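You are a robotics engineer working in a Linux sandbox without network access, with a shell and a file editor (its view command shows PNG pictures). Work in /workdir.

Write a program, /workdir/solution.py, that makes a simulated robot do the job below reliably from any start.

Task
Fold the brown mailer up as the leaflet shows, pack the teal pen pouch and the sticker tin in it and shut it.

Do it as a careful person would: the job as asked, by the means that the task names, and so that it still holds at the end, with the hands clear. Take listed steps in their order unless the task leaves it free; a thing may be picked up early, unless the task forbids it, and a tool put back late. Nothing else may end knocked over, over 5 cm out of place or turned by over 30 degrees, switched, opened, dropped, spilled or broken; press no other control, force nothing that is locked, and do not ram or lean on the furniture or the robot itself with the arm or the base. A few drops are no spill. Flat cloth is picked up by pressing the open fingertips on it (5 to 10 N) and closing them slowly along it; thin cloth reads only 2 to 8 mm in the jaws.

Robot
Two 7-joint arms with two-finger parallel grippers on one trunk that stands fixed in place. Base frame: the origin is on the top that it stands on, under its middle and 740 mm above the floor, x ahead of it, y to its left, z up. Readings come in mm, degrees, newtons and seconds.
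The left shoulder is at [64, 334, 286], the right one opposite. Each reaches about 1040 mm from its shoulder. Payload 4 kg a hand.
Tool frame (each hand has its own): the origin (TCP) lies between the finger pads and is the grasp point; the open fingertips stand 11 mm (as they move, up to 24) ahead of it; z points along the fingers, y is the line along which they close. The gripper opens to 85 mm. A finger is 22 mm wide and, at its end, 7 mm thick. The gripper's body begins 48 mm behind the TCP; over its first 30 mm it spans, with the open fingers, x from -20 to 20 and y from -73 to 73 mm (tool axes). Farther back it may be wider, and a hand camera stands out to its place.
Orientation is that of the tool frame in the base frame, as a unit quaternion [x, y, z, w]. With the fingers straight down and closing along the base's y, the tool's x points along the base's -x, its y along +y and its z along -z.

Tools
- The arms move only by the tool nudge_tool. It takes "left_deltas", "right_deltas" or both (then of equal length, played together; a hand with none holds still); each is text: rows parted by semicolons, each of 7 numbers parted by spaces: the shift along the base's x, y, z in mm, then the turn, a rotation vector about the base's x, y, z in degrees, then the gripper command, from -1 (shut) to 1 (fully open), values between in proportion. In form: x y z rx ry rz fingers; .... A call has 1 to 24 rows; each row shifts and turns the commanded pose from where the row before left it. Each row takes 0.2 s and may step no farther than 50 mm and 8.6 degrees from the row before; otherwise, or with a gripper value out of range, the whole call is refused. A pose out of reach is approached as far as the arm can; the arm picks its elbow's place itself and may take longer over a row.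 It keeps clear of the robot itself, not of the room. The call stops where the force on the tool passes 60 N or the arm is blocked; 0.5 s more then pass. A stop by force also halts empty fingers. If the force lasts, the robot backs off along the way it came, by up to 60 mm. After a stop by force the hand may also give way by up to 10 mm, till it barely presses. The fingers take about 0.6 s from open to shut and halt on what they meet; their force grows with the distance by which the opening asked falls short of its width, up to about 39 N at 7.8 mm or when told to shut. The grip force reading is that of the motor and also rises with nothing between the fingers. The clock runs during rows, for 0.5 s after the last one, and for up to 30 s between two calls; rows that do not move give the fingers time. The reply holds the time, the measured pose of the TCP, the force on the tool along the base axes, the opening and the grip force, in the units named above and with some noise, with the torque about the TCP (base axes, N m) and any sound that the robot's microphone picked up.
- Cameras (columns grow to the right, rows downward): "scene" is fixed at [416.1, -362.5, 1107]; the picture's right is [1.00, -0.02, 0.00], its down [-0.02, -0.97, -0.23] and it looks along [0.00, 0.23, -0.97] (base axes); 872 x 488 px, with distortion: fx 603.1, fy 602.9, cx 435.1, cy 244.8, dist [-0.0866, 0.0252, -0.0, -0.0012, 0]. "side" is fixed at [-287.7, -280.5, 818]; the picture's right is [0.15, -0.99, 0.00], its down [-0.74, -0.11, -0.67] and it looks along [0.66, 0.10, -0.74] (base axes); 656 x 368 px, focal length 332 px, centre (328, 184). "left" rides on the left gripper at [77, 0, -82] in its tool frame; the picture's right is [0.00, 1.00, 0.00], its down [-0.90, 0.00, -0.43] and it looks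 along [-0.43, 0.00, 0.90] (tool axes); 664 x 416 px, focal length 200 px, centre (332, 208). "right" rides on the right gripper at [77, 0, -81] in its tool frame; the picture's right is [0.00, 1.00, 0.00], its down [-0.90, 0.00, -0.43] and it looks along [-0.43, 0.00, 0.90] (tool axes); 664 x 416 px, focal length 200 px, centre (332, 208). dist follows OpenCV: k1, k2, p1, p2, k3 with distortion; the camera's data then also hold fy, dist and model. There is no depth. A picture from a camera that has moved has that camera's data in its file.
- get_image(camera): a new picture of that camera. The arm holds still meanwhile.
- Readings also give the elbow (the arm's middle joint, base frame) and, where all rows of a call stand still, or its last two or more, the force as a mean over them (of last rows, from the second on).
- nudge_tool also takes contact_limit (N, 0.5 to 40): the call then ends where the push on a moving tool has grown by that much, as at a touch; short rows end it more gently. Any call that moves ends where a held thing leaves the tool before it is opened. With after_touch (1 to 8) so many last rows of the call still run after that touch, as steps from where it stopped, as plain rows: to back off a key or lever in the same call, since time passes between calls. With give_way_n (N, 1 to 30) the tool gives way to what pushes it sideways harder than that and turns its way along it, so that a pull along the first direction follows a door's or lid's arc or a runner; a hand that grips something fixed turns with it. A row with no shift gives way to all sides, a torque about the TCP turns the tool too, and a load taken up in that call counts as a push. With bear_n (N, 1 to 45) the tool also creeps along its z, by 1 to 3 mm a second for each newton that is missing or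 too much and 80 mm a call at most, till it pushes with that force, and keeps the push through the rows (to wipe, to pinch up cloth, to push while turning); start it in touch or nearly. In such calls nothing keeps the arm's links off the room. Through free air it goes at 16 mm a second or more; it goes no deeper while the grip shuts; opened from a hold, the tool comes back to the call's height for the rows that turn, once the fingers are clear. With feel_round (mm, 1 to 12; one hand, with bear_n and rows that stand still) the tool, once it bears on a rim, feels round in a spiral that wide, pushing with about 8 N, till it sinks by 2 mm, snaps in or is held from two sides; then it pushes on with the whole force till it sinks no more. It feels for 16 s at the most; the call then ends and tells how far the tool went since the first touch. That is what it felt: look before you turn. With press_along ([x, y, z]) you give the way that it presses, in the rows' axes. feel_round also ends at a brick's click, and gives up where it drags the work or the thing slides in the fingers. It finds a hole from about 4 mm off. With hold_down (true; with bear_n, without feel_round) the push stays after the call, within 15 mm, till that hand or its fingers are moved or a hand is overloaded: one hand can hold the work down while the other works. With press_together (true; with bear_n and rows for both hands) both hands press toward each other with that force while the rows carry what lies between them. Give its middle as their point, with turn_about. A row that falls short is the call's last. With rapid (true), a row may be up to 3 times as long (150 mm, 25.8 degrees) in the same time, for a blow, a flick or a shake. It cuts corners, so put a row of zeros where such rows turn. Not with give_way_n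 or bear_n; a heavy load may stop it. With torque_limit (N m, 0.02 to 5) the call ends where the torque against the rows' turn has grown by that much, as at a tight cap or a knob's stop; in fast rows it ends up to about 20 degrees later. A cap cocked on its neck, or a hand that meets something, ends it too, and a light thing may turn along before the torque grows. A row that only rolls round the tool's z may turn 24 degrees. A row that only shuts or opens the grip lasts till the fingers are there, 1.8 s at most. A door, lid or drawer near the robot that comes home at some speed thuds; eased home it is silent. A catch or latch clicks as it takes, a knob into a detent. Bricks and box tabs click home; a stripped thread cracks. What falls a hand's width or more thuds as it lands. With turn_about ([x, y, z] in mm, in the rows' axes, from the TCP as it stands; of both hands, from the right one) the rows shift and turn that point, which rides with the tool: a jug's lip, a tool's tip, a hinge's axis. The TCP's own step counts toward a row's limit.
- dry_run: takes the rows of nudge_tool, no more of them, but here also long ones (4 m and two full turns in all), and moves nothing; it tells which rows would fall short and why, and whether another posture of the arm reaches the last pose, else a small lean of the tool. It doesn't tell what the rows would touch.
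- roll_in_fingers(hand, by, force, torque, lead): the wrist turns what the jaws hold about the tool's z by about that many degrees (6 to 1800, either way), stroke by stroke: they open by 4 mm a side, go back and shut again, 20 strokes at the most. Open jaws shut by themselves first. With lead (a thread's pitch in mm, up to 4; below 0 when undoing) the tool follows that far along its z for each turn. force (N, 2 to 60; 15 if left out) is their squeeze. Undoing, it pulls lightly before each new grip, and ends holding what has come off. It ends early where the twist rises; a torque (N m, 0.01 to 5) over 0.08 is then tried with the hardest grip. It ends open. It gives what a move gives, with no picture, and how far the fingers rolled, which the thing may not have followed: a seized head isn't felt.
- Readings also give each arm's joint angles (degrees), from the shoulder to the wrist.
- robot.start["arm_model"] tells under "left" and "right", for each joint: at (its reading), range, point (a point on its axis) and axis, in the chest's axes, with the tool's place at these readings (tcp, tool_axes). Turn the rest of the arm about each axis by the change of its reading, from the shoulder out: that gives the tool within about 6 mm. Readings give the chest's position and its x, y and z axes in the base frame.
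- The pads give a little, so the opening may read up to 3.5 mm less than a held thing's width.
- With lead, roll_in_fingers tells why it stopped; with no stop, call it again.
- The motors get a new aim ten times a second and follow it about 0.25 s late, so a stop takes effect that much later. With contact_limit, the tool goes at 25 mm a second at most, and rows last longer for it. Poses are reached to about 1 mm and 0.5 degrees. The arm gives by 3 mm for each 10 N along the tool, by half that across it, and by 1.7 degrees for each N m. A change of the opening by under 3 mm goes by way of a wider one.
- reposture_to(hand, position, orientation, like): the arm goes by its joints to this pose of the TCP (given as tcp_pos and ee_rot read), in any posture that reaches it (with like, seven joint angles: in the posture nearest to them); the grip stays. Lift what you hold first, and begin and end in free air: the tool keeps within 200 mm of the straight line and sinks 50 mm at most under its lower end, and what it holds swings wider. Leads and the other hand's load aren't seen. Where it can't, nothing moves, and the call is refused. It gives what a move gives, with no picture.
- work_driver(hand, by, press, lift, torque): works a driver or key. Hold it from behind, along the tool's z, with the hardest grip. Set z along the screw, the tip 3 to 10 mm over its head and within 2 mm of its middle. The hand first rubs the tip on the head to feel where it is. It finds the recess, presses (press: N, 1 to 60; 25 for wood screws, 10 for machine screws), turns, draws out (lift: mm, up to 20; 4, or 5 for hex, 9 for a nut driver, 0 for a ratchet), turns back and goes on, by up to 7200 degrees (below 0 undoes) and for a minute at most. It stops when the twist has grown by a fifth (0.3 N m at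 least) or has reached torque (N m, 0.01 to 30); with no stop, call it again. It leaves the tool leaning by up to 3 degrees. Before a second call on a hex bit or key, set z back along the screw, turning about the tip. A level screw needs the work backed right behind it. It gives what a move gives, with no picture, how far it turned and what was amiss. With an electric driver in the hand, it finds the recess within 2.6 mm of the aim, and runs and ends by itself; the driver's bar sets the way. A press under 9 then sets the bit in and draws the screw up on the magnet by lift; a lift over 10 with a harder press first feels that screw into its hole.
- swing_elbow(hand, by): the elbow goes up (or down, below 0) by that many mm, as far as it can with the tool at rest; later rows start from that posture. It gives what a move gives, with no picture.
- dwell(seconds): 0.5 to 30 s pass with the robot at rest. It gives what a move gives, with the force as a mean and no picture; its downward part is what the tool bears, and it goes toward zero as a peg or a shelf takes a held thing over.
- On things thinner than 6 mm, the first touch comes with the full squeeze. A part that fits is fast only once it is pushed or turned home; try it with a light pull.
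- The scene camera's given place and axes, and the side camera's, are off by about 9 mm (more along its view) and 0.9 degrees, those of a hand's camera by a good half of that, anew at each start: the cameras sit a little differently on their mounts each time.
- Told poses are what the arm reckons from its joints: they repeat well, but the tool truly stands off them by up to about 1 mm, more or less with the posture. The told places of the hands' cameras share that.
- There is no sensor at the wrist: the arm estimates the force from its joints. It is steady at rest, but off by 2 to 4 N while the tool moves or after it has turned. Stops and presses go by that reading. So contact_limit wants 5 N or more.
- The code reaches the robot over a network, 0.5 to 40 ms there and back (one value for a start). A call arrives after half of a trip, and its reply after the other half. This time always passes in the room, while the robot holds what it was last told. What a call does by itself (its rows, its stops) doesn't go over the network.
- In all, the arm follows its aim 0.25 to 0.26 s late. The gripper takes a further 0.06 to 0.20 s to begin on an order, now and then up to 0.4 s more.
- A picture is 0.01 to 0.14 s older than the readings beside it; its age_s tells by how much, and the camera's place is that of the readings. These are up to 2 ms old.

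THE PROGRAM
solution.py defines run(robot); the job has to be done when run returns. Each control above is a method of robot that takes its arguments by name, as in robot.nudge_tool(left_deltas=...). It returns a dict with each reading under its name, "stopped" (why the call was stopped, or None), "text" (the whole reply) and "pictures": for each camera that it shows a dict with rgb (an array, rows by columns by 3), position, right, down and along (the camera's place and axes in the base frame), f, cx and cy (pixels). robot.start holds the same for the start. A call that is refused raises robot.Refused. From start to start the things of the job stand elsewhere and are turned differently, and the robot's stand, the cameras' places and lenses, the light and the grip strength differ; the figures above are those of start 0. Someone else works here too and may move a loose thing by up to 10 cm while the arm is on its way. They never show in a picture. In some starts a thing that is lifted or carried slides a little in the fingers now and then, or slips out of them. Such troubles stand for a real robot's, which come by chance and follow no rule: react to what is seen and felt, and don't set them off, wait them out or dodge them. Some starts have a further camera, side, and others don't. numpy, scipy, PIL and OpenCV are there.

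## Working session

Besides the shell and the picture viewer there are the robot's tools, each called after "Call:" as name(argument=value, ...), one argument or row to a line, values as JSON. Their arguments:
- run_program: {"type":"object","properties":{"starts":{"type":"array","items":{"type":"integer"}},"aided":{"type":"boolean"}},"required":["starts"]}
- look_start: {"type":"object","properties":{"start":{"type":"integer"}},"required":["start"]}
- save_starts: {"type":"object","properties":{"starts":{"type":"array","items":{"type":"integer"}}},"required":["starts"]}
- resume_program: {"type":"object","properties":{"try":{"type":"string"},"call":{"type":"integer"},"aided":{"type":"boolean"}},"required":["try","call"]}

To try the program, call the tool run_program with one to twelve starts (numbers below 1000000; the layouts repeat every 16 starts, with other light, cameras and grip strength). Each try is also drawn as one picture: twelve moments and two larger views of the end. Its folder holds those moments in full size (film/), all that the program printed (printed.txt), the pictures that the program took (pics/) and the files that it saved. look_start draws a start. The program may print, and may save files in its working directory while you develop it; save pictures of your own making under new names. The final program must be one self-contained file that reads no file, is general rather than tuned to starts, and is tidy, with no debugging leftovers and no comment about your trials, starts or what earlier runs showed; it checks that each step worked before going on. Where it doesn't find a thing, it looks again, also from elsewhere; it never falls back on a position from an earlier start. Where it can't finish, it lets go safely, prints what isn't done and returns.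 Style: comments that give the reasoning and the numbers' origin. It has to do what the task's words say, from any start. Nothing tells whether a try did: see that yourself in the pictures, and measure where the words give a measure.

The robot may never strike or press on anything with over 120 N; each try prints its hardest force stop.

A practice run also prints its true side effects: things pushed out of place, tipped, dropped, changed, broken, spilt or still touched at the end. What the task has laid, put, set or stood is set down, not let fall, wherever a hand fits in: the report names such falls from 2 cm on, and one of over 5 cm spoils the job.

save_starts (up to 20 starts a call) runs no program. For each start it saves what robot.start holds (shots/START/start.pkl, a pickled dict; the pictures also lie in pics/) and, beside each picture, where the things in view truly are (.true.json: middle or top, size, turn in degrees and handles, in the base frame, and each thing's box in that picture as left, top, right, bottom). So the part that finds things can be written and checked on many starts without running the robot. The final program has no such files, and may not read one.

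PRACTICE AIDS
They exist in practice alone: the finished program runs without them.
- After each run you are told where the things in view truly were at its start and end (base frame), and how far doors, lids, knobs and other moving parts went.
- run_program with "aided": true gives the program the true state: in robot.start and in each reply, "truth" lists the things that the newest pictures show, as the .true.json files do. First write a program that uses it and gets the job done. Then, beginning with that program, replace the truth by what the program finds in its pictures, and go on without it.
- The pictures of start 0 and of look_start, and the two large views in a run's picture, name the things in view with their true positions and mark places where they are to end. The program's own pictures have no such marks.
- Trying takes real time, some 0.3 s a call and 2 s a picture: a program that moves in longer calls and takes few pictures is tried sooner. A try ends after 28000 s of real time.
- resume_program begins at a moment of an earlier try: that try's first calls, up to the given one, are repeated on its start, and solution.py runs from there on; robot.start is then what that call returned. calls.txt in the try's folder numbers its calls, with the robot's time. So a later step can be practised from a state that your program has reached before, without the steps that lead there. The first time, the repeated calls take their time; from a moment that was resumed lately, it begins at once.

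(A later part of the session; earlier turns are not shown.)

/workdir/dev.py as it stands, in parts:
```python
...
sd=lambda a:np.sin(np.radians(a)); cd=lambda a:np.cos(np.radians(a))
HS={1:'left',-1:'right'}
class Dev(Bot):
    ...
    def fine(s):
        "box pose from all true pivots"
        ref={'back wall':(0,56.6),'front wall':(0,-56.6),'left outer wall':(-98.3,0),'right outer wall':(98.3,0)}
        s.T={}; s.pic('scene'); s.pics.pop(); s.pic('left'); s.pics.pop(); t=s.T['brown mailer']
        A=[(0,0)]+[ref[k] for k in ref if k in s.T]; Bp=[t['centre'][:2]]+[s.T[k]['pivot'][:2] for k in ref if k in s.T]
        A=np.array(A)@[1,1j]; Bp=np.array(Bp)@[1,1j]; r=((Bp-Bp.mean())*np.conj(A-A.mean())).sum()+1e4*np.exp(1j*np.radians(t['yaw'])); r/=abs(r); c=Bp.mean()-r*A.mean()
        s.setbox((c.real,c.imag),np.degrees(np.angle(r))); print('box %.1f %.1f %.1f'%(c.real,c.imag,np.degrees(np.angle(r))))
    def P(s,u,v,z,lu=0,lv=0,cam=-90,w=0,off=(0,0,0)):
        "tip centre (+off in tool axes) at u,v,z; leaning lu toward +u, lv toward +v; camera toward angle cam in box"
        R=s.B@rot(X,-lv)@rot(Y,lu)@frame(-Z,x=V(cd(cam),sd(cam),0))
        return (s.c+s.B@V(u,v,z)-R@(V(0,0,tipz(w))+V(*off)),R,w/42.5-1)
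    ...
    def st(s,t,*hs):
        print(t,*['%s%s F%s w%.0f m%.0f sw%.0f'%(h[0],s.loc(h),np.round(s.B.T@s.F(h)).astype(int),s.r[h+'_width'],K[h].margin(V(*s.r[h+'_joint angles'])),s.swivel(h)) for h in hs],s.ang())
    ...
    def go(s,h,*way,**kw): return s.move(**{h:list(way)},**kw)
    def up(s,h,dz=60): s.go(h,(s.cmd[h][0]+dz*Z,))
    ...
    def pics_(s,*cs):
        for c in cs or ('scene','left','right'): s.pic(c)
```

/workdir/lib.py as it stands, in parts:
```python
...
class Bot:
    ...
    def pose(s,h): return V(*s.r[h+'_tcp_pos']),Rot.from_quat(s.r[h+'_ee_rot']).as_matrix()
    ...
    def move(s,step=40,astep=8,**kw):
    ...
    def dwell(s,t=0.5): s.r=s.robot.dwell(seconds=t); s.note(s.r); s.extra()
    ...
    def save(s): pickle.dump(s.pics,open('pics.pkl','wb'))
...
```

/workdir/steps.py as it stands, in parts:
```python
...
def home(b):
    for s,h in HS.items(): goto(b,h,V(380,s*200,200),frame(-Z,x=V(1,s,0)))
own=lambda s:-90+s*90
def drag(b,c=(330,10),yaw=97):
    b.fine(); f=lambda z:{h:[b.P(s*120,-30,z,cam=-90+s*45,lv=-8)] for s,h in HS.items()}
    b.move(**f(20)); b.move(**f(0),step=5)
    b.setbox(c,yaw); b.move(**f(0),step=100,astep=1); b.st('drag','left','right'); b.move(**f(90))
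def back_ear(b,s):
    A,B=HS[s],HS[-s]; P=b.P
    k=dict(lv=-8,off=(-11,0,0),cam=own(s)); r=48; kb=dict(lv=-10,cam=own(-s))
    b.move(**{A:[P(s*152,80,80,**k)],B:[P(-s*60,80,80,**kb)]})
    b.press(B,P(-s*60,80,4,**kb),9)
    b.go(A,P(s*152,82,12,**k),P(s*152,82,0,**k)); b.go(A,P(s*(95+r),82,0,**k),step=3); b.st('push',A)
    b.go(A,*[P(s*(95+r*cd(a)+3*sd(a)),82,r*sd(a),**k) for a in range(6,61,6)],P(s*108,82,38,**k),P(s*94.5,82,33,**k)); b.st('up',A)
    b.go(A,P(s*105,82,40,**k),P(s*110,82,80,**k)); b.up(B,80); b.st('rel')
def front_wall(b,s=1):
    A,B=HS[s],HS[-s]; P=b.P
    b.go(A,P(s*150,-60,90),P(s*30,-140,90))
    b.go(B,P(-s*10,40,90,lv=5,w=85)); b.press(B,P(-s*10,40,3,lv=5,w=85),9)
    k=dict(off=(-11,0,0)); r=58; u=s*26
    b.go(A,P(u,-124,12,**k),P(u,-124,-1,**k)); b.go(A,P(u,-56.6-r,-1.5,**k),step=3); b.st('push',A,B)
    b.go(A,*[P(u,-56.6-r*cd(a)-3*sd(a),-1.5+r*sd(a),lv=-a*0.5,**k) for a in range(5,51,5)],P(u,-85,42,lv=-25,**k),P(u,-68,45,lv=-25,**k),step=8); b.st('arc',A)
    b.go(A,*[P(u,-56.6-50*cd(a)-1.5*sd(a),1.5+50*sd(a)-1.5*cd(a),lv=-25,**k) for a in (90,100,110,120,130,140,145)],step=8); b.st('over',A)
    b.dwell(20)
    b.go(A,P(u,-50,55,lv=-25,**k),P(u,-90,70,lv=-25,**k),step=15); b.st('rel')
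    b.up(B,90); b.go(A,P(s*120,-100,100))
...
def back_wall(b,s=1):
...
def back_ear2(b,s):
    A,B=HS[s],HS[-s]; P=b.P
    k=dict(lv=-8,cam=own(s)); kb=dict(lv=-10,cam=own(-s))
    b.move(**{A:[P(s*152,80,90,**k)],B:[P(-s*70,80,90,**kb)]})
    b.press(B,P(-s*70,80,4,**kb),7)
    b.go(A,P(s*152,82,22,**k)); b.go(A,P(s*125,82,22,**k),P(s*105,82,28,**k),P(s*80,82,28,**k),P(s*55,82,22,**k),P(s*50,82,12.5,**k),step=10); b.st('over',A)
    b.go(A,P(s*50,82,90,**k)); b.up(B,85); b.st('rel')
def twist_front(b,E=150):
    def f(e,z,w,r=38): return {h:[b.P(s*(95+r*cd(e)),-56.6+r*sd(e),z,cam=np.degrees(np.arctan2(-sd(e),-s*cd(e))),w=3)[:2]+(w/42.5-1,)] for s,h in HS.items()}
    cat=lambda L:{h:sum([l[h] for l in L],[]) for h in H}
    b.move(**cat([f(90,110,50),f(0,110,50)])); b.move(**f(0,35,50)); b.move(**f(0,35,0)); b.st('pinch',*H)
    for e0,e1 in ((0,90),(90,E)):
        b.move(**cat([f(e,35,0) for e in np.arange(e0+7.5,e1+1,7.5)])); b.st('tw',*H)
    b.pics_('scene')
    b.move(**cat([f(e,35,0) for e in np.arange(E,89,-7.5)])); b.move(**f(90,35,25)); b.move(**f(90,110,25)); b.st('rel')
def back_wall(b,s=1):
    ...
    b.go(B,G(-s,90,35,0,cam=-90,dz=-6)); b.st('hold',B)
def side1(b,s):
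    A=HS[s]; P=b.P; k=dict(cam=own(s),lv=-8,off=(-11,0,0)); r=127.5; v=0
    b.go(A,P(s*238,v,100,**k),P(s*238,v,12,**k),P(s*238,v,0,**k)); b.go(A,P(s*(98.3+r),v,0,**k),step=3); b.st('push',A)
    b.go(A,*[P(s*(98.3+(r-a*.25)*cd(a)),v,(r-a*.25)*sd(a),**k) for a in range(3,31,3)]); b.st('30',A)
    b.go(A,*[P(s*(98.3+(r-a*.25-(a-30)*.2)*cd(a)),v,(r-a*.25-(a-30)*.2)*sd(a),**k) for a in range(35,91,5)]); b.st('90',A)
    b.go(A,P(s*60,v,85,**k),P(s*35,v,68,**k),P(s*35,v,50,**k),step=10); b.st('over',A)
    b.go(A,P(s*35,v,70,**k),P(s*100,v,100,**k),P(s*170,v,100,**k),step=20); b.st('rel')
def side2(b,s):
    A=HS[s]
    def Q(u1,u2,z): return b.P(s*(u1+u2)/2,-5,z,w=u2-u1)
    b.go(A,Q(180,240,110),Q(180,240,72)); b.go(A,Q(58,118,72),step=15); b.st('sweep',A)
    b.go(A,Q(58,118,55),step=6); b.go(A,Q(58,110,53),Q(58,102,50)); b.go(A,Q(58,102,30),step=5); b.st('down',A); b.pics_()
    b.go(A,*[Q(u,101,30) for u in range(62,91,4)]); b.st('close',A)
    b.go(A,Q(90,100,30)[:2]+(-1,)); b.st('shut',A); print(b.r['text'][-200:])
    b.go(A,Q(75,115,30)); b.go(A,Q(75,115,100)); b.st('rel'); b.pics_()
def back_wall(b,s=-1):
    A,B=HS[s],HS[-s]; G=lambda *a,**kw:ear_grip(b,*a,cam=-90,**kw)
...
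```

Call:
resume_program(
  try="018_start4",
  call=108,
  aided=true,
)

```text
start 4: the program ran to its end; ended at 223 s after 23 calls; force stops 0; side effects: order box left back ear is still touched; picture: runs/019_start4/film.png
truly, at the start (base frame, mm): brown mailer middle [227.0, -31.0, 2.0], turned 73.0 degrees; teal pen pouch middle [267.0, -419.0, 11.0], turned 74.0 degrees; brown mailer inside top [223.0, -30.0, 3.0], turned 73.0 degrees; sticker tin middle [101.0, 224.0, 9.0], turned -22.0 degrees; brown mailer right front ear middle [345.0, 58.0, 2.0], turned to -0.0 degrees (shut 90.0, open 0.0); brown mailer right wall top middle [275.0, 127.0, 2.0], turned to 0.0 degrees (shut 90.0, open 0.0); brown mailer right inner wall middle [285.0, 159.0, 2.0], turned to 0.0 degrees (shut 90.0, open 0.0); brown mailer right outer wall middle [265.0, 93.0, 2.0], turned to -0.0 degrees (shut 90.0, open 0.0); brown mailer front wall middle [311.0, -57.0, 2.0], turned to 0.0 degrees (shut 90.0, open 0.0); brown mailer left front ear middle [275.0, -171.0, 2.0], turned to -0.0 degrees (shut 90.0, open 0.0); brown mailer right back ear middle [179.0, 109.0, 2.0], turned to 0.0 degrees (shut 90.0, open 0.0); brown mailer left inner wall middle [170.0, -222.0, 2.0], turned to 0.0 degrees (shut 90.0, open 0.0); brown mailer left wall top middle [179.0, -189.0, 2.0], turned to 0.0 degrees (shut 90.0, open 0.0); brown mailer left outer wall middle [190.0, -156.0, 2.0], turned to -0.0 degrees (shut 90.0, open 0.0)
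truly, at the end (base frame, mm): brown mailer middle [349.0, -1.0, 2.0], turned 91.0 degrees; teal pen pouch middle [267.0, -419.0, 11.0], turned 74.0 degrees; brown mailer inside top [345.0, -1.0, 3.0], turned 91.0 degrees; sticker tin middle [101.0, 224.0, 9.0], turned -22.0 degrees; brown mailer left back ear middle [319.0, -96.0, 32.0], turned to 89.6 degrees (shut 90.0, open 0.0); brown mailer right inner wall middle [347.0, 109.0, 70.0], turned to 63.7 degrees (shut 90.0, open 0.0); brown mailer left front ear middle [388.0, -101.0, 36.0], turned to 76.4 degrees (shut 90.0, open 0.0); brown mailer left outer wall middle [351.0, -131.0, 2.0], turned to 0.2 degrees (shut 90.0, open 0.0); brown mailer right lid wing middle [290.0, 109.0, 120.0], turned to 0.5 degrees (shut 90.0, open 0.0); brown mailer right wall top middle [346.0, 138.0, 54.0], turned to 41.7 degrees (shut 90.0, open 0.0); brown mailer left lid wing middle [294.0, -112.0, 120.0], turned to 0.5 degrees (shut 90.0, open 0.0); brown mailer left wall top middle [351.0, -165.0, 2.0], turned to 0.6 degrees (shut 90.0, open 0.0); brown mailer right front ear middle [385.0, 100.0, 36.0], turned to 78.3 degrees (shut 90.0, open 0.0); brown mailer right back ear middle [316.0, 95.0, 32.0], turned to 86.6 degrees (shut 90.0, open 0.0); brown mailer right outer wall middle [347.0, 118.0, 26.0], turned to 50.4 degrees (shut 90.0, open 0.0); brown mailer back wall middle [292.0, -2.0, 33.0], turned to 90.0 degrees (shut 90.0, open 0.0)
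truly, parts that move: brown mailer right front ear turns from 90 (shut) to 0 (open) degrees: -0 at the start, -0 to 93.3 on the way, 78.3 at the end; brown mailer right wall top turns from 90 (shut) to 0 (open) degrees: 0 at the start, 0 to 79.4 on the way, 41.7 at the end; brown mailer right inner wall turns from 90 (shut) to 0 (open) degrees: 0 at the start, 0 to 121.7 on the way, 63.7 at the end; brown mailer right outer wall turns from 90 (shut) to 0 (open) degrees: -0 at the start, -0 to 90.4 on the way, 50.4 at the end; brown mailer front wall turns from 90 (shut) to 0 (open) degrees: 0 at the start, 0 to 82.8 on the way, 78 at the end; brown mailer left front ear turns from 90 (shut) to 0 (open) degrees: -0 at the start, -0 to 76.8 on the way, 76.4 at the end; brown mailer right back ear turns from 90 (shut) to 0 (open) degrees: 0 at the start, 0 to 90.6 on the way, 86.6 at the end; brown mailer left inner wall turns from 90 (shut) to 0 (open) degrees: 0 at the start, 0 to 0 on the way, -0 at the end
box 349.1 -2.0 90.8
up l[71.1  0.1 91.4] F[ 4 -1  0] w0 m38 sw-2 lbe=90 lfe=76 rfe=84 rbe=88 bw=90 riw=10 rwt=76 row=69 fw=80 350,-2,2 y90 t0 
flat l[41.7  0.3 66.3] F[ 6 -2  2] w0 m40 sw-2 rfe=93 rbe=89 riw=18 row=88
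135 l[51.  -0.1 40.9] F[ 1 -2  3] w0 m38 sw-1 rfe=89 riw=63 rwt=72
155 l[61.5  0.  32.4] F[ 0 -1  1] w0 m36 sw-1 riw=85 rwt=69
rel rfe=77 riw=28 rwt=28 row=29 349,-2,2 y90 t0 
pre l[183.9  -3.7  69.7] F[ 4 -3  0] w50 m21 sw13 rbe=87 riw=30 rwt=31 row=36
sweep l[133.8  -4.4  70.3] F[ 4 -2  0] w50 m23 sw13 rfe=80 riw=45 rwt=49 row=59
sweep l[79.7 -3.6 66. ] F[ 5 -2  1] w51 m27 sw13 rfe=88 rbe=89 riw=47 row=85
d l[78.8 -4.2 43.9] F[ 3 -4  1] w51 m26 sw14 riw=67 rwt=54
down l[77.3 -4.5 32.3] F[ 4 -4  3] w48 m35 sw6 riw=73 rwt=62 row=88 fw=78
close l[92.9 -3.5 32. ] F[-1 -1  0] w15 m33 sw6 rfe=90 riw=114 rwt=56 row=90 349,-1,2 y91 t0 
shut l[95.1 -4.8 32.2] F[ 2 -3  0] w9 m33 sw6 riw=122 350,-1,2 y90 t0 
rel rfe=78 rbe=87 riw=64 rwt=42 row=50 349,-1,2 y91 t0
```

```bash
cd /workdir; python3 viz.py all 3 0.7; tail -12 runs/019_start4/calls.txt | tr '\n' ';'
```

```text
120 212.5 s get_image;121 214.3 s nudge_tool;122 214.3 s get_image;123 215.6 s nudge_tool;124 215.6 s get_image;125 217.1 s nudge_tool;126 217.1 s get_image;127 219.6 s nudge_tool;128 220.8 s nudge_tool;129 222.0 s nudge_tool;130 222.9 s nudge_tool;131 222.9 s get_image;
```

View /workdir/v/m.png

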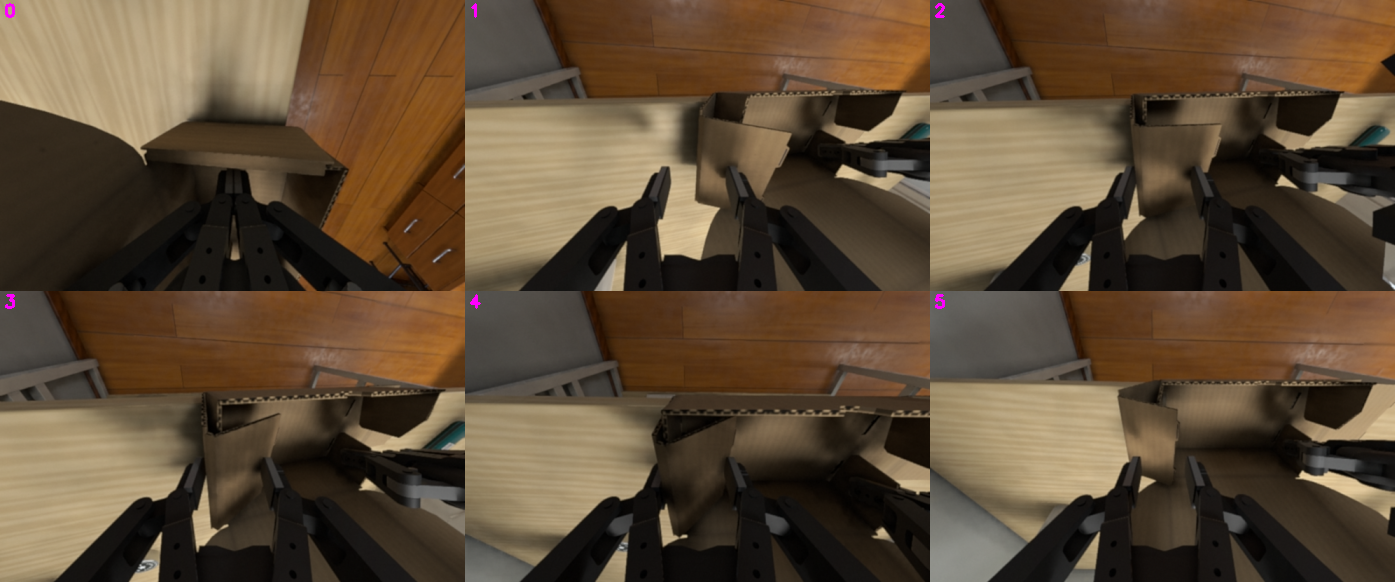

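```bash
cd /workdir; cat > solution.py <<'EOF'
import sys; sys.path.insert(0,'/workdir')
from steps import *
def run(robot):
    b=Dev(robot); b.fine(); s=1; A='left'; B='right'
    def Q(w,z): return b.P(s*95,-5,z,w=9,lv=-8)[:2]+(w/42.5-1,)
    b.st('now',A,B)
    b.go(A,Q(7,32)); b.st('w7',A); print(b.r['left_grip_force'])
    for z in (29,26,23): b.go(A,Q(7,z),step=1.5); b.st(z,A)
    b.go(A,Q(0,23)); b.st('shut',A)
    b.go(A,Q(40,25)); b.go(A,Q(40,100)); b.st('rel'); b.pic(A)
    p,R=b.pose(B); b.go(B,(p,R,-.3)); b.st('free'); b.go(B,(p-70*R[:,2],R,-.3)); b.dwell(3); b.st('free'); b.pics_('right','scene')
    b.save()
EOF
```

```text
(no output)
```

Call:
resume_program(
  try="019_start4",
  call=127,
  aided=true,
)

```text
start 4: the program ran to its end; ended at 237 s after 15 calls; force stops 0; side effects: order box right inner is still touched; picture: runs/020_start4/film.png
truly, at the start (base frame, mm): brown mailer middle [227.0, -31.0, 2.0], turned 73.0 degrees; teal pen pouch middle [267.0, -419.0, 11.0], turned 74.0 degrees; brown mailer inside top [223.0, -30.0, 3.0], turned 73.0 degrees; sticker tin middle [101.0, 224.0, 9.0], turned -22.0 degrees; brown mailer right front ear middle [345.0, 58.0, 2.0], turned to -0.0 degrees (shut 90.0, open 0.0); brown mailer right wall top middle [275.0, 127.0, 2.0], turned to 0.0 degrees (shut 90.0, open 0.0); brown mailer right inner wall middle [285.0, 159.0, 2.0], turned to 0.0 degrees (shut 90.0, open 0.0); brown mailer right outer wall middle [265.0, 93.0, 2.0], turned to -0.0 degrees (shut 90.0, open 0.0); brown mailer front wall middle [311.0, -57.0, 2.0], turned to 0.0 degrees (shut 90.0, open 0.0); brown mailer left front ear middle [275.0, -171.0, 2.0], turned to -0.0 degrees (shut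 90.0, open 0.0); brown mailer right back ear middle [179.0, 109.0, 2.0], turned to 0.0 degrees (shut 90.0, open 0.0); brown mailer left inner wall middle [170.0, -222.0, 2.0], turned to 0.0 degrees (shut 90.0, open 0.0); brown mailer left wall top middle [179.0, -189.0, 2.0], turned to 0.0 degrees (shut 90.0, open 0.0); brown mailer left outer wall middle [190.0, -156.0, 2.0], turned to -0.0 degrees (shut 90.0, open 0.0)
truly, at the end (base frame, mm): brown mailer middle [346.0, 1.0, 22.0], turned 91.0 degrees; teal pen pouch middle [267.0, -419.0, 11.0], turned 74.0 degrees; brown mailer inside top [341.0, 0.0, 22.0], turned 91.0 degrees; sticker tin middle [101.0, 224.0, 9.0], turned -22.0 degrees; brown mailer left front ear middle [370.0, -100.0, 67.0], turned to 76.2 degrees (shut 90.0, open 0.0); brown mailer right inner wall middle [319.0, 109.0, 84.0], turned to 68.4 degrees (shut 90.0, open 0.0); brown mailer right front ear middle [366.0, 101.0, 67.0], turned to 79.3 degrees (shut 90.0, open 0.0); brown mailer right wall top middle [324.0, 138.0, 71.0], turned to 39.9 degrees (shut 90.0, open 0.0); brown mailer right outer wall middle [335.0, 119.0, 45.0], turned to 50.7 degrees (shut 90.0, open 0.0); brown mailer left outer wall middle [348.0, -129.0, 23.0], turned to 0.3 degrees (shut 90.0, open 0.0); brown mailer front wall middle [392.0, 2.0, 73.0], turned to 80.8 degrees (shut 90.0, open 0.0); brown mailer left wall top middle [349.0, -164.0, 23.0], turned to 0.6 degrees (shut 90.0, open 0.0); brown mailer left back ear middle [276.0, -98.0, 36.0], turned to 85.3 degrees (shut 90.0, open 0.0); brown mailer right back ear middle [272.0, 96.0, 36.0], turned to 86.5 degrees (shut 90.0, open 0.0); brown mailer left inner wall middle [349.0, -199.0, 24.0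], turned to -0.0 degrees (shut 90.0, open 0.0); brown mailer back wall middle [263.0, -1.0, 13.0], turned to 42.3 degrees (shut 90.0, open 0.0)
truly, parts that move: brown mailer right front ear turns from 90 (shut) to 0 (open) degrees: -0 at the start, -0 to 93.3 on the way, 79.3 at the end; brown mailer right wall top turns from 90 (shut) to 0 (open) degrees: 0 at the start, 0 to 77.2 on the way, 39.9 at the end; brown mailer right inner wall turns from 90 (shut) to 0 (open) degrees: 0 at the start, 0 to 121.7 on the way, 68.4 at the end; brown mailer right outer wall turns from 90 (shut) to 0 (open) degrees: -0 at the start, -0 to 90.4 on the way, 50.7 at the end; brown mailer front wall turns from 90 (shut) to 0 (open) degrees: 0 at the start, 0 to 81.7 on the way, 80.8 at the end; brown mailer left front ear turns from 90 (shut) to 0 (open) degrees: -0 at the start, -0 to 76.4 on the way, 76.2 at the end; brown mailer right back ear turns from 90 (shut) to 0 (open) degrees: 0 at the start, 0 to 90 on the way, 86.5 at the end; brown mailer left inner wall turns from 90 (shut) to 0 (open) degrees: 0 at the start, 0 to 0 on the way, -0 at the end
box 349.1 -1.1 90.7
now l[92.1 -3.1 31.7] F[-1 -1  0] w15 m33 sw6 r[-94.9  32.9  26.5] F[ 0 -2 12] w3 m47 sw-21 rwt=56 lbe=90 riw=114 row=90 rfe=90 rbe=90 lfe=76 bw=90 349,-1,2 y91 t0 
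w7 l[94.3 -5.1 32.5] F[-3  0 -1] w10 m33 sw6 riw=122 350,-1,2 y90 t0 
10.2
29 l[94.4 -5.2 32. ] F[-2  1  4] w10 m33 sw6 
26 l[94.6 -5.4 31.9] F[-1  2 11] w10 m33 sw6 
23 l[94.8 -6.4 29.2] F[ 0  1 10] w10 m33 sw6 rwt=59
shut l[94.8 -6.5 28.4] F[0 0 9] w10 m33 sw6 rwt=62 riw=118
rel rwt=40 riw=70 row=52 rfe=80 rbe=87 349,0,2 y91 t0 
free lbe=85 riw=68 bw=43 fw=82 348,0,15 y91 t13 
free 346,1,22 y91 t21
```

```bash
cd /workdir
python3 - <<'EOF'
s=open('steps.py').read()
s=s.replace("for a in (90,100,110,120,130,140,145)],step=8); b.st('over',A)\n    b.dwell(20)","for a in (90,100,110,120,130,140,145,150,155)],step=8); b.st('over',A)\n    b.dwell(30); b.st('held',A)")
s=s.replace("    b.pics_('scene')\n    b.move(**cat([f(e,35,0) for e in np.arange(E,89,-7.5)]))","    b.dwell(30)\n    b.move(**cat([f(e,35,0) for e in np.arange(E,89,-7.5)]))")
s+='''
def side1(b,s):
    A=HS[s]; P=b.P; k=dict(cam=own(s),lv=-8,off=(-11,0,0)); r=127.5; v=0
    b.go(A,P(s*238,v,100,**k),P(s*238,v,12,**k),P(s*238,v,0,**k)); b.go(A,P(s*(98.3+r),v,0,**k),step=3); b.st('push',A)
    b.go(A,*[P(s*(98.3+(r-a*.25)*cd(a)),v,(r-a*.25)*sd(a),**k) for a in range(3,31,3)])
    b.go(A,*[P(s*(98.3+(r-a*.25-(a-30)*.2)*cd(a)),v,(r-a*.25-(a-30)*.2)*sd(a),**k) for a in range(35,91,5)]); b.st('90',A)
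    b.go(A,P(s*200,v,95,**k),P(s*220,v,110,**k),step=20); b.st('rel')
def side2(b,s,lean=15):
    A=HS[s]
    def Q(u1,w,z,l=lean): return b.P(s*u1,-5,z,w=w,lu=s*l,lv=-8,off=(0,s*w/2,0))
    b.go(A,Q(222,50,110),Q(222,50,52)); b.go(A,Q(205,50,56),Q(180,50,75),Q(150,50,84),Q(120,50,86),step=10); b.st('sweep',A); b.go(A,Q(80,50,80),Q(56,50,72),step=10); b.st('sweep')
    b.go(A,Q(55,50,50),step=6); b.go(A,Q(53,48,32,0),step=5,astep=3); b.st('down')
    b.go(A,*[Q(u,101-u,32,0) for u in range(58,91,4)]); b.st('close',A)
    b.go(A,Q(90,10,32,0)[:2]+(-1,)); b.st('shut',A); print(b.r['clock'])
    b.go(A,Q(75,40,32,0)); b.go(A,Q(75,40,100,0)); b.st('rel'); b.pic(A)
'''
open('steps.py','w').write(s)
EOF
cat > solution.py <<'EOF'
import sys; sys.path.insert(0,'/workdir')
from steps import *
def run(robot):
    b=Dev(robot); home(b); drag(b); b.fine()
    for s in (1,-1): back_ear(b,s); back_ear2(b,s)
    b.fine(); front_wall(b); b.fine(); twist_front(b); b.fine(); back_wall(b,-1); b.fine(); side1(b,1); side2(b,1); b.save()
EOF
```

```text
(no output)
```

Call:
run_program(
  starts=[4],
  aided=true,
)

```text
start 4: the program ran to its end; ended at 224 s after 100 calls; force stops 1, the hardest at 60 N; side effects: order box left back ear is still touched; picture: runs/021_start4/film.png
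truly, at the start (base frame, mm): brown mailer middle [227.0, -31.0, 2.0], turned 73.0 degrees; teal pen pouch middle [267.0, -419.0, 11.0], turned 74.0 degrees; brown mailer inside top [223.0, -30.0, 3.0], turned 73.0 degrees; sticker tin middle [101.0, 224.0, 9.0], turned -22.0 degrees; brown mailer right front ear middle [345.0, 58.0, 2.0], turned to -0.0 degrees (shut 90.0, open 0.0); brown mailer right wall top middle [275.0, 127.0, 2.0], turned to 0.0 degrees (shut 90.0, open 0.0); brown mailer right inner wall middle [285.0, 159.0, 2.0], turned to 0.0 degrees (shut 90.0, open 0.0); brown mailer right outer wall middle [265.0, 93.0, 2.0], turned to -0.0 degrees (shut 90.0, open 0.0); brown mailer front wall middle [311.0, -57.0, 2.0], turned to 0.0 degrees (shut 90.0, open 0.0); brown mailer left front ear middle [275.0, -171.0, 2.0], turned to -0.0 degrees (shut 90.0, open 0.0); brown mailer right back ear middle [179.0, 109.0, 2.0], turned to 0.0 degrees (shut 90.0, open 0.0); brown mailer left inner wall middle [170.0, -222.0, 2.0], turned to 0.0 degrees (shut 90.0, open 0.0); brown mailer left wall top middle [179.0, -189.0, 2.0], turned to 0.0 degrees (shut 90.0, open 0.0); brown mailer left outer wall middle [190.0, -156.0, 2.0], turned to -0.0 degrees (shut 90.0, open 0.0)
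truly, at the end (base frame, mm): brown mailer middle [348.0, -1.0, 2.0], turned 91.0 degrees; teal pen pouch middle [267.0, -419.0, 11.0], turned 74.0 degrees; brown mailer inside top [344.0, -1.0, 3.0], turned 91.0 degrees; sticker tin middle [101.0, 224.0, 9.0], turned -22.0 degrees; brown mailer left back ear middle [318.0, -97.0, 32.0], turned to 89.0 degrees (shut 90.0, open 0.0); brown mailer left front ear middle [382.0, -96.0, 33.0], turned to 89.5 degrees (shut 90.0, open 0.0); brown mailer right wall top middle [346.0, 94.0, 66.0], turned to 72.8 degrees (shut 90.0, open 0.0); brown mailer left outer wall middle [350.0, -131.0, 2.0], turned to 0.1 degrees (shut 90.0, open 0.0); brown mailer right lid wing middle [289.0, 108.0, 120.0], turned to 0.5 degrees (shut 90.0, open 0.0); brown mailer left lid wing middle [293.0, -113.0, 120.0], turned to 0.4 degrees (shut 90.0, open 0.0); brown mailer right inner wall middle [346.0, 87.0, 36.0], turned to 100.1 degrees (shut 90.0, open 0.0); brown mailer left wall top middle [351.0, -166.0, 2.0], turned to 0.3 degrees (shut 90.0, open 0.0); brown mailer right outer wall middle [346.0, 97.0, 33.0], turned to 89.4 degrees (shut 90.0, open 0.0); brown mailer right front ear middle [379.0, 94.0, 33.0], turned to 89.5 degrees (shut 90.0, open 0.0); brown mailer right back ear middle [315.0, 93.0, 32.0], turned to 89.5 degrees (shut 90.0, open 0.0); brown mailer back wall middle [291.0, -2.0, 33.0], turned to 90.0 degrees (shut 90.0, open 0.0)
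truly, parts that move: brown mailer right front ear turns from 90 (shut) to 0 (open) degrees: -0 at the start, -27.9 to 149.5 on the way, 89.5 at the end; brown mailer right wall top turns from 90 (shut) to 0 (open) degrees: 0 at the start, 0 to 99.3 on the way, 72.8 at the end; brown mailer right inner wall turns from 90 (shut) to 0 (open) degrees: 0 at the start, 0 to 100.2 on the way, 100.1 at the end; brown mailer right outer wall turns from 90 (shut) to 0 (open) degrees: -0 at the start, -0.1 to 90.4 on the way, 89.4 at the end; brown mailer front wall turns from 90 (shut) to 0 (open) degrees: 0 at the start, 0 to 147 on the way, 87.4 at the end; brown mailer left front ear turns from 90 (shut) to 0 (open) degrees: -0 at the start, -27.9 to 150 on the way, 89.5 at the end; brown mailer right back ear turns from 90 (shut) to 0 (open) degrees: 0 at the start, 0 to 170.4 on the way, 89.5 at the end; brown mailer left inner wall turns from 90 (shut) to 0 (open) degrees: 0 at the start, 0 to 0 on the way, -0 at the end
227.2 -31.1 73.0
drag l[118.1 -30.    4.2] F[ 1  0 10] w0 m27 sw6 r[-119.8  -27.9    3.7] F[0 5 9] w0 m35 sw-8 307,-2,2 y90 t0 
box 307.8 -2.0 90.0
push l[157.4  82.    0.8] F[14 -3  6] w0 m7 sw3 308,-2,2 y90 t0 
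STOP stopped in row 12 (left hand): the force on the tool passed its limit at 60 N (the readings are from after the stop); the commanded pose is now the measured one
up l[107.3  81.   51.7] F[ 4 -3  0] w0 m14 sw2 rbe=86 308,-5,2 y90 t0 
rel rbe=43
over l[49.7 81.8 12.5] F[ 3 -2  1] w0 m21 sw2 rbe=170
rel rbe=86
push r[-160.    83.1    0.9] F[-14  -3   1] w0 m6 sw-2 308,-4,2 y90 t0 
up r[-105.4   82.1   32.9] F[-2 -1  0] w0 m14 sw-2 lbe=96 307,-4,2 y89 t0 
rel lbe=46
over r[-49.4  81.8  13.1] F[-1 -1  2] w0 m21 sw-1 lbe=170
rel lbe=85
box 307.1 -4.4 89.3
push l[  25.4 -131.3   -0.4] F[  5 -10  -1] w0 m47 sw10 r[-8.3 39.3  3.4] F[-1 -1 22] w86 m23 sw-5 
arc l[ 26.  -82.3  41.5] F[ 3 -8  0] w0 m48 sw20 bw=4 fw=64 306,-4,5 y90 t4 
over l[ 25.8 -28.1  26.6] F[  7 -10  16] w0 m54 sw20 bw=0 rfe=-17 fw=144 lfe=-17 306,-4,2 y90 t0 
held l[ 25.7 -26.3  24.5] F[ 6 -8 12] w0 m54 sw20 rfe=-28 fw=147 lfe=-28
rel rfe=-13 fw=88 lfe=-13
box 306.4 -3.6 89.8
pinch l[133.5 -56.6  35.3] F[ 3 -1 -1] w3 m25 sw22 r[-132.6  -57.2   35. ] F[ 1 -2  1] w3 m24 sw-21 rfe=-0 fw=90 lfe=0
tw l[ 94.6 -18.9  35.5] F[ 5 -3 -1] w3 m23 sw7 r[-95.  -19.9  35.6] F[ 0 -3 -1] w3 m22 sw-5 rfe=90 lfe=90 307,-4,2 y90 t0 
tw l[ 61.6 -37.8  35.7] F[ 2 -2  2] w3 m29 sw-3 r[-61.  -38.7  35.5] F[4 0 0] w3 m29 sw3 rfe=150 lfe=150 307,-3,2 y90 t0 
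rel rfe=89 fw=88 lfe=90
box 307.4 -3.0 90.2
pinch r[-95.4  84.9  22.8] F[ 2  0 -1] w3 m9 sw-5 lbe=90 307,-4,2 y90 t0 
fwd 346,-3,2 y90 t0 
30 r[-95.1  69.   34.4] F[ 1 -1  1] w3 m39 sw-20 bw=29 347,-3,2 y90 t0 
pinch l[94.7 62.8 34.7] F[ 4 -2  1] w3 m17 sw6 rbe=90
60 l[94.6 45.4 34.8] F[ 3 -1  2] w3 m44 sw18 lbe=85 bw=58 348,-3,2 y90 t0 
pinch r[-95.   45.5  35.4] F[ 2 -1 -1] w3 m19 sw-9 lbe=90
90 r[-95.8  29.6  27.4] F[ 0 -1  5] w3 m47 sw-23 rbe=86 bw=88 348,-4,2 y91 t0 
hold r[-95.7  29.3  27.1] F[-2 -2 16] w3 m47 sw-23 
box 347.7 -3.7 90.8
push l[239.9  -0.1   0.9] F[11 -1  5] w0 m19 sw-0 
90 l[109.5   0.8  92.9] F[ 5 -3  0] w0 m34 sw-1 bw=90 rwt=80 riw=14 row=41
rel rwt=39 riw=2
sweep l[143.9  -3.6  79.2] F[ 6 -2  0] w50 m23 sw12 rwt=72 riw=9 row=46
sweep rwt=75 row=90 rbe=90
down rwt=99 riw=32
close l[93.9 -3.6 32.2] F[1 0 4] w17 m32 sw5 rwt=82 riw=86 348,-1,2 y91 t0 
shut l[95.1 -4.  32.9] F[3 0 5] w14 m32 sw5 rwt=74 riw=98
222.2
rel rwt=73 riw=100
```

```bash
cd /workdir; ./pr
```

```text
box 227.2 -31.1 73.0
drag l[118.1 -30.    4.2] F[ 1  0 10] w0 m27 sw6 r[-119.8  -27.9    3.7] F[0 5 9] w
```

```bash
cd /workdir; cat >> steps.py <<'EOF'
def click(b,s,v=-5,z=12):
    A=HS[s]
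    def Q(w,z): return b.P(s*95,v,z,w=9,lv=-8)[:2]+(w/42.5-1,)
    b.go(A,Q(36,z)); b.st('low',A); b.go(A,Q(0,z)); b.st('shut',A)
def letgo(b,s):
    B=HS[s]; p,R=b.pose(B); b.go(B,(p,R,-.4)); b.go(B,(p-70*R[:,2],R,-.4)); b.st('free')
EOF
cat > solution.py <<'EOF'
import sys; sys.path.insert(0,'/workdir')
from steps import *
def run(robot):
    b=Dev(robot); b.fine(); click(b,1); b.pic('left')
    b.go('left',(b.cmd['left'][0]-4*Z,)); b.st('hold','left'); letgo(b,-1); b.fine(); side1(b,-1); side2(b,-1); click(b,-1); letgo(b,1); letgo(b,-1); b.dwell(3); b.st('end'); b.pics_()
    b.save()
EOF
```

```text
(no output)
```

Call:
resume_program(
  try="021_start4",
  call=99,
  aided=true,
)

```text
start 4: the program ran to its end; ended at 271 s after 35 calls; force stops 1, the hardest at 60 N; side effects: order box left side is still touched; order box left inner is still touched; order box front is still touched; picture: runs/022_start4/film.png
truly, at the start (base frame, mm): brown mailer middle [227.0, -31.0, 2.0], turned 73.0 degrees; teal pen pouch middle [267.0, -419.0, 11.0], turned 74.0 degrees; brown mailer inside top [223.0, -30.0, 3.0], turned 73.0 degrees; sticker tin middle [101.0, 224.0, 9.0], turned -22.0 degrees; brown mailer right front ear middle [345.0, 58.0, 2.0], turned to -0.0 degrees (shut 90.0, open 0.0); brown mailer right wall top middle [275.0, 127.0, 2.0], turned to 0.0 degrees (shut 90.0, open 0.0); brown mailer right inner wall middle [285.0, 159.0, 2.0], turned to 0.0 degrees (shut 90.0, open 0.0); brown mailer right outer wall middle [265.0, 93.0, 2.0], turned to -0.0 degrees (shut 90.0, open 0.0); brown mailer front wall middle [311.0, -57.0, 2.0], turned to 0.0 degrees (shut 90.0, open 0.0); brown mailer left front ear middle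 [275.0, -171.0, 2.0], turned to -0.0 degrees (shut 90.0, open 0.0); brown mailer right back ear middle [179.0, 109.0, 2.0], turned to 0.0 degrees (shut 90.0, open 0.0); brown mailer left inner wall middle [170.0, -222.0, 2.0], turned to 0.0 degrees (shut 90.0, open 0.0); brown mailer left wall top middle [179.0, -189.0, 2.0], turned to 0.0 degrees (shut 90.0, open 0.0); brown mailer left outer wall middle [190.0, -156.0, 2.0], turned to -0.0 degrees (shut 90.0, open 0.0)
truly, at the end (base frame, mm): brown mailer middle [370.0, -14.0, 45.0], turned 91.0 degrees; teal pen pouch middle [267.0, -419.0, 11.0], turned 74.0 degrees; brown mailer inside top [365.0, -14.0, 45.0], turned 91.0 degrees; sticker tin middle [101.0, 224.0, 9.0], turned -22.0 degrees; brown mailer left front ear middle [384.0, -101.0, 105.0], turned to 89.4 degrees (shut 90.0, open 0.0); brown mailer left inner wall middle [352.0, -91.0, 90.0], turned to 94.7 degrees (shut 90.0, open 0.0); brown mailer left outer wall middle [355.0, -108.0, 89.0], turned to 88.7 degrees (shut 90.0, open 0.0); brown mailer left wall top middle [338.0, -101.0, 116.0], turned to 66.7 degrees (shut 90.0, open 0.0); brown mailer right front ear middle [381.0, 87.0, 74.0], turned to 89.5 degrees (shut 90.0, open 0.0); brown mailer right wall top middle [336.0, 88.0, 84.0], turned to 74.0 degrees (shut 90.0, open 0.0); brown mailer right inner wall middle [351.0, 81.0, 59.0], turned to 105.1 degrees (shut 90.0, open 0.0); brown mailer right outer wall middle [352.0, 87.0, 56.0], turned to 89.7 degrees (shut 90.0, open 0.0); brown mailer left back ear middle [323.0, -107.0, 72.0], turned to 89.3 degrees (shut 90.0, open 0.0); brown mailer right back ear middle [321.0, 81.0, 40.0], turned to 89.8 degrees (shut 90.0, open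 0.0); brown mailer front wall middle [404.0, -4.0, 101.0], turned to 85.8 degrees (shut 90.0, open 0.0); brown mailer right lid wing middle [246.0, 103.0, 91.0], turned to 0.5 degrees (shut 90.0, open 0.0)
truly, parts that move: brown mailer right front ear turns from 90 (shut) to 0 (open) degrees: -0 at the start, -27.9 to 149.5 on the way, 89.5 at the end; brown mailer right wall top turns from 90 (shut) to 0 (open) degrees: 0 at the start, 0 to 99.3 on the way, 74 at the end; brown mailer right inner wall turns from 90 (shut) to 0 (open) degrees: 0 at the start, 0 to 110.1 on the way, 105.1 at the end; brown mailer right outer wall turns from 90 (shut) to 0 (open) degrees: -0 at the start, -0.1 to 90.4 on the way, 89.7 at the end; brown mailer front wall turns from 90 (shut) to 0 (open) degrees: 0 at the start, 0 to 147 on the way, 85.8 at the end; brown mailer left front ear turns from 90 (shut) to 0 (open) degrees: -0 at the start, -27.9 to 150 on the way, 89.4 at the end; brown mailer right back ear turns from 90 (shut) to 0 (open) degrees: 0 at the start, 0 to 170.4 on the way, 89.8 at the end; brown mailer left inner wall turns from 90 (shut) to 0 (open) degrees: 0 at the start, 0 to 111 on the way, 94.7 at the end
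box 347.9 -1.2 91.1
low l[94.8 -5.  13. ] F[ 3 -4  1] w36 m32 sw4 lbe=89 lfe=90 rwt=73 riw=100 row=89 rfe=90 rbe=90 bw=90 348,-1,2 y91 t0 
shut l[94.7 -4.6 12.1] F[ 4 -2  1] w9 m32 sw4 rwt=70 riw=110
hold l[94.7 -4.6 12.1] F[ 5  1 10] w9 m32 sw4 
free lbe=85 bw=85 fw=87
box 347.8 -1.4 91.2
push r[-239.7    0.2    0.7] F[-6 -2  0] w0 m21 sw-1 bw=82
90 r[-109.3    1.1   93. ] F[ 1 -2  1] w0 m34 sw-2 low=13 liw=2 lwt=35 349,-1,2 y91 t0 
rel 
sweep r[-143.5   -3.9   79.9] F[-2 -1  1] w50 m24 sw-15 low=47 liw=10 lwt=71 349,-2,2 y91 t0 
sweep rwt=72 lbe=91 low=90 lwt=73
down riw=108 liw=45 lwt=86
close r[-93.6  -4.4  33.4] F[ 6 -1  1] w14 m33 sw-8 lbe=89 liw=99 lwt=74
shut r[-95.5  -4.9  33.7] F[ 4 -2  1] w9 m33 sw-8 liw=111 lwt=69
258.3
rel liw=110
low r[-95.1  -5.4  13. ] F[ 4 -1  0] w36 m33 sw-8 liw=96
shut r[-96.1  -4.6  11.7] F[-1 -1  0] w9 m33 sw-8 rwt=73 liw=111
free riw=106
free low=89 liw=95 lwt=67 370,-15,45 y91 t32 
end 370,-14,45 y91 t32
```

```bash
cd /workdir; sed -n 100,106p runs/022_start4/calls.txt | tr '\n' ';'; cat > solution.py <<'EOF'
import sys; sys.path.insert(0,'/workdir')
from steps import *
def run(robot):
    b=Dev(robot); b.fine(); A='left'
    def Q(w,z,v=-5,l=8): return b.P(95,v,z,w=9,lv=-l)[:2]+(w/42.5-1,)
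    def st(t): b.st(t,A); print('   ',[b.T[k]['now'] for k in ('right outer wall','right wall top','right inner wall')],b.r['left_grip_force'],b.r['left_width'])
    st('now')
    b.go(A,Q(8,12)); st('w8'); b.go(A,Q(11,12)); st('w11'); b.go(A,Q(30,12)); st('w30'); b.go(A,Q(30,75)); st('up')
    b.go(A,b.P(93,-5,75,lv=-8))
    for z in (68,65,62,59,56): b.go(A,b.P(93,-5,z,lv=-8),step=2); st(z)
    b.up(A,30); st('rel')
    b.save()
EOF
```

```text
100 224.4 s get_image;101 224.4 s get_image;102 225.6 s nudge_tool;103 226.7 s nudge_tool;104 226.7 s get_image;105 227.4 s nudge_tool;106 228.9 s nudge_tool;
```

Call:
resume_program(
  try="022_start4",
  call=103,
  aided=true,
)

```text
start 4: the program ran to its end; ended at 238 s after 13 calls; force stops 0; side effects: order box left back ear is still touched; picture: runs/023_start4/film.png
truly, at the start (base frame, mm): brown mailer middle [227.0, -31.0, 2.0], turned 73.0 degrees; teal pen pouch middle [267.0, -419.0, 11.0], turned 74.0 degrees; brown mailer inside top [223.0, -30.0, 3.0], turned 73.0 degrees; sticker tin middle [101.0, 224.0, 9.0], turned -22.0 degrees; brown mailer right front ear middle [345.0, 58.0, 2.0], turned to -0.0 degrees (shut 90.0, open 0.0); brown mailer right wall top middle [275.0, 127.0, 2.0], turned to 0.0 degrees (shut 90.0, open 0.0); brown mailer right inner wall middle [285.0, 159.0, 2.0], turned to 0.0 degrees (shut 90.0, open 0.0); brown mailer right outer wall middle [265.0, 93.0, 2.0], turned to -0.0 degrees (shut 90.0, open 0.0); brown mailer front wall middle [311.0, -57.0, 2.0], turned to 0.0 degrees (shut 90.0, open 0.0); brown mailer left front ear middle [275.0, -171.0, 2.0], turned to -0.0 degrees (shut 90.0, open 0.0); brown mailer right back ear middle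 [179.0, 109.0, 2.0], turned to 0.0 degrees (shut 90.0, open 0.0); brown mailer left inner wall middle [170.0, -222.0, 2.0], turned to 0.0 degrees (shut 90.0, open 0.0); brown mailer left wall top middle [179.0, -189.0, 2.0], turned to 0.0 degrees (shut 90.0, open 0.0); brown mailer left outer wall middle [190.0, -156.0, 2.0], turned to -0.0 degrees (shut 90.0, open 0.0)
truly, at the end (base frame, mm): brown mailer middle [347.0, -1.0, 2.0], turned 91.0 degrees; teal pen pouch middle [267.0, -419.0, 11.0], turned 74.0 degrees; brown mailer inside top [343.0, -1.0, 3.0], turned 91.0 degrees; sticker tin middle [101.0, 224.0, 9.0], turned -22.0 degrees; brown mailer left back ear middle [318.0, -97.0, 32.0], turned to 89.0 degrees (shut 90.0, open 0.0); brown mailer right wall top middle [346.0, 94.0, 64.0], turned to 93.5 degrees (shut 90.0, open 0.0); brown mailer left front ear middle [382.0, -96.0, 33.0], turned to 89.4 degrees (shut 90.0, open 0.0); brown mailer left outer wall middle [350.0, -131.0, 2.0], turned to 0.1 degrees (shut 90.0, open 0.0); brown mailer right lid wing middle [289.0, 108.0, 120.0], turned to 0.5 degrees (shut 90.0, open 0.0); brown mailer right inner wall middle [346.0, 90.0, 33.0], turned to 85.8 degrees (shut 90.0, open 0.0); brown mailer right outer wall middle [346.0, 97.0, 33.0], turned to 89.6 degrees (shut 90.0, open 0.0); brown mailer right front ear middle [379.0, 94.0, 33.0], turned to 89.5 degrees (shut 90.0, open 0.0); brown mailer left lid wing middle [293.0, -113.0, 120.0], turned to 0.4 degrees (shut 90.0, open 0.0); brown mailer left wall top middle [351.0, -166.0, 2.0], turned to 0.3 degrees (shut 90.0, open 0.0); brown mailer back wall middle [291.0, -2.0, 33.0], turned to 90.3 degrees (shut 90.0, open 0.0); brown mailer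 lid middle [291.0, -2.0, 119.0], turned to -0.3 degrees (shut 90.0, open 0.0)
truly, parts that move: brown mailer right front ear turns from 90 (shut) to 0 (open) degrees: -0 at the start, -0 to 89.9 on the way, 89.5 at the end; brown mailer right wall top turns from 90 (shut) to 0 (open) degrees: 0 at the start, 0 to 94.1 on the way, 93.5 at the end; brown mailer right inner wall turns from 90 (shut) to 0 (open) degrees: 0 at the start, 0 to 110.1 on the way, 85.8 at the end; brown mailer right outer wall turns from 90 (shut) to 0 (open) degrees: -0 at the start, -0 to 90.3 on the way, 89.6 at the end; brown mailer front wall turns from 90 (shut) to 0 (open) degrees: 0 at the start, 0 to 87.4 on the way, 87 at the end; brown mailer left front ear turns from 90 (shut) to 0 (open) degrees: -0 at the start, -0 to 89.5 on the way, 89.4 at the end; brown mailer right back ear turns from 90 (shut) to 0 (open) degrees: 0 at the start, 0 to 0 on the way, 0 at the end; brown mailer left inner wall turns from 90 (shut) to 0 (open) degrees: 0 at the start, 0 to 0 on the way, -0 at the end
box 347.6 -1.2 90.9
now l[94.6 -4.6 11.8] F[ 4 -2  1] w9 m32 sw4 riw=110 row=90 lbe=89 rfe=90 rwt=70 lfe=89 bw=90 fw=87 348,-1,2 y91 t0 
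    [90.0, 70.0, 110.1] 29.7 9.3
w8 l[94.5 -5.9 12.2] F[ 4 -3  2] w10 m33 sw5 riw=102 rwt=78
    [89.7, 78.2, 102.1] 3.4 9.6
w11 l[94.3 -5.8 12.3] F[ 4 -3  1] w11 m33 sw5 
    [89.7, 78.5, 100.7] 0.0 11.2
w30 l[94.3 -5.9 13.2] F[ 3 -3  1] w30 m33 sw5 riw=101
    [89.7, 78.7, 100.6] 0.0 30.1
up l[95.2 -5.4 76.1] F[ 4 -3 -1] w30 m35 sw4 
    [89.7, 78.8, 100.5] 0.1 30.1
   >> heard : click, click
68 l[92.  -6.2 68.8] F[ 3 -3  2] w0 m35 sw4 riw=99 rwt=80
    [89.6, 80.4, 98.9] 19.7 0.0
65 l[91.5 -6.2 68.4] F[ 4 -2  9] w0 m35 sw4 
    [89.8, 80.4, 98.9] 19.9 0.0
62 l[91.6 -6.2 68.3] F[ 4 -1 14] w0 m35 sw4 
    [89.9, 80.7, 98.6] 20.0 0.0
59 l[90.8 -6.1 67.4] F[ 5  1 20] w0 m35 sw4 riw=92 rwt=89
    [90.3, 88.9, 91.5] 19.8 0.0
56 l[90.7 -6.2 66.9] F[ 4  2 25] w0 m35 sw4 riw=86 rwt=94
    [90.3, 94.1, 86.3] 19.9 0.0
rel l[92.6 -5.3 85.8] F[ 4 -2  1] w0 m36 sw4 347,-1,2 y91 t0 
    [89.6, 93.5, 85.8] 22.5 0.0
```

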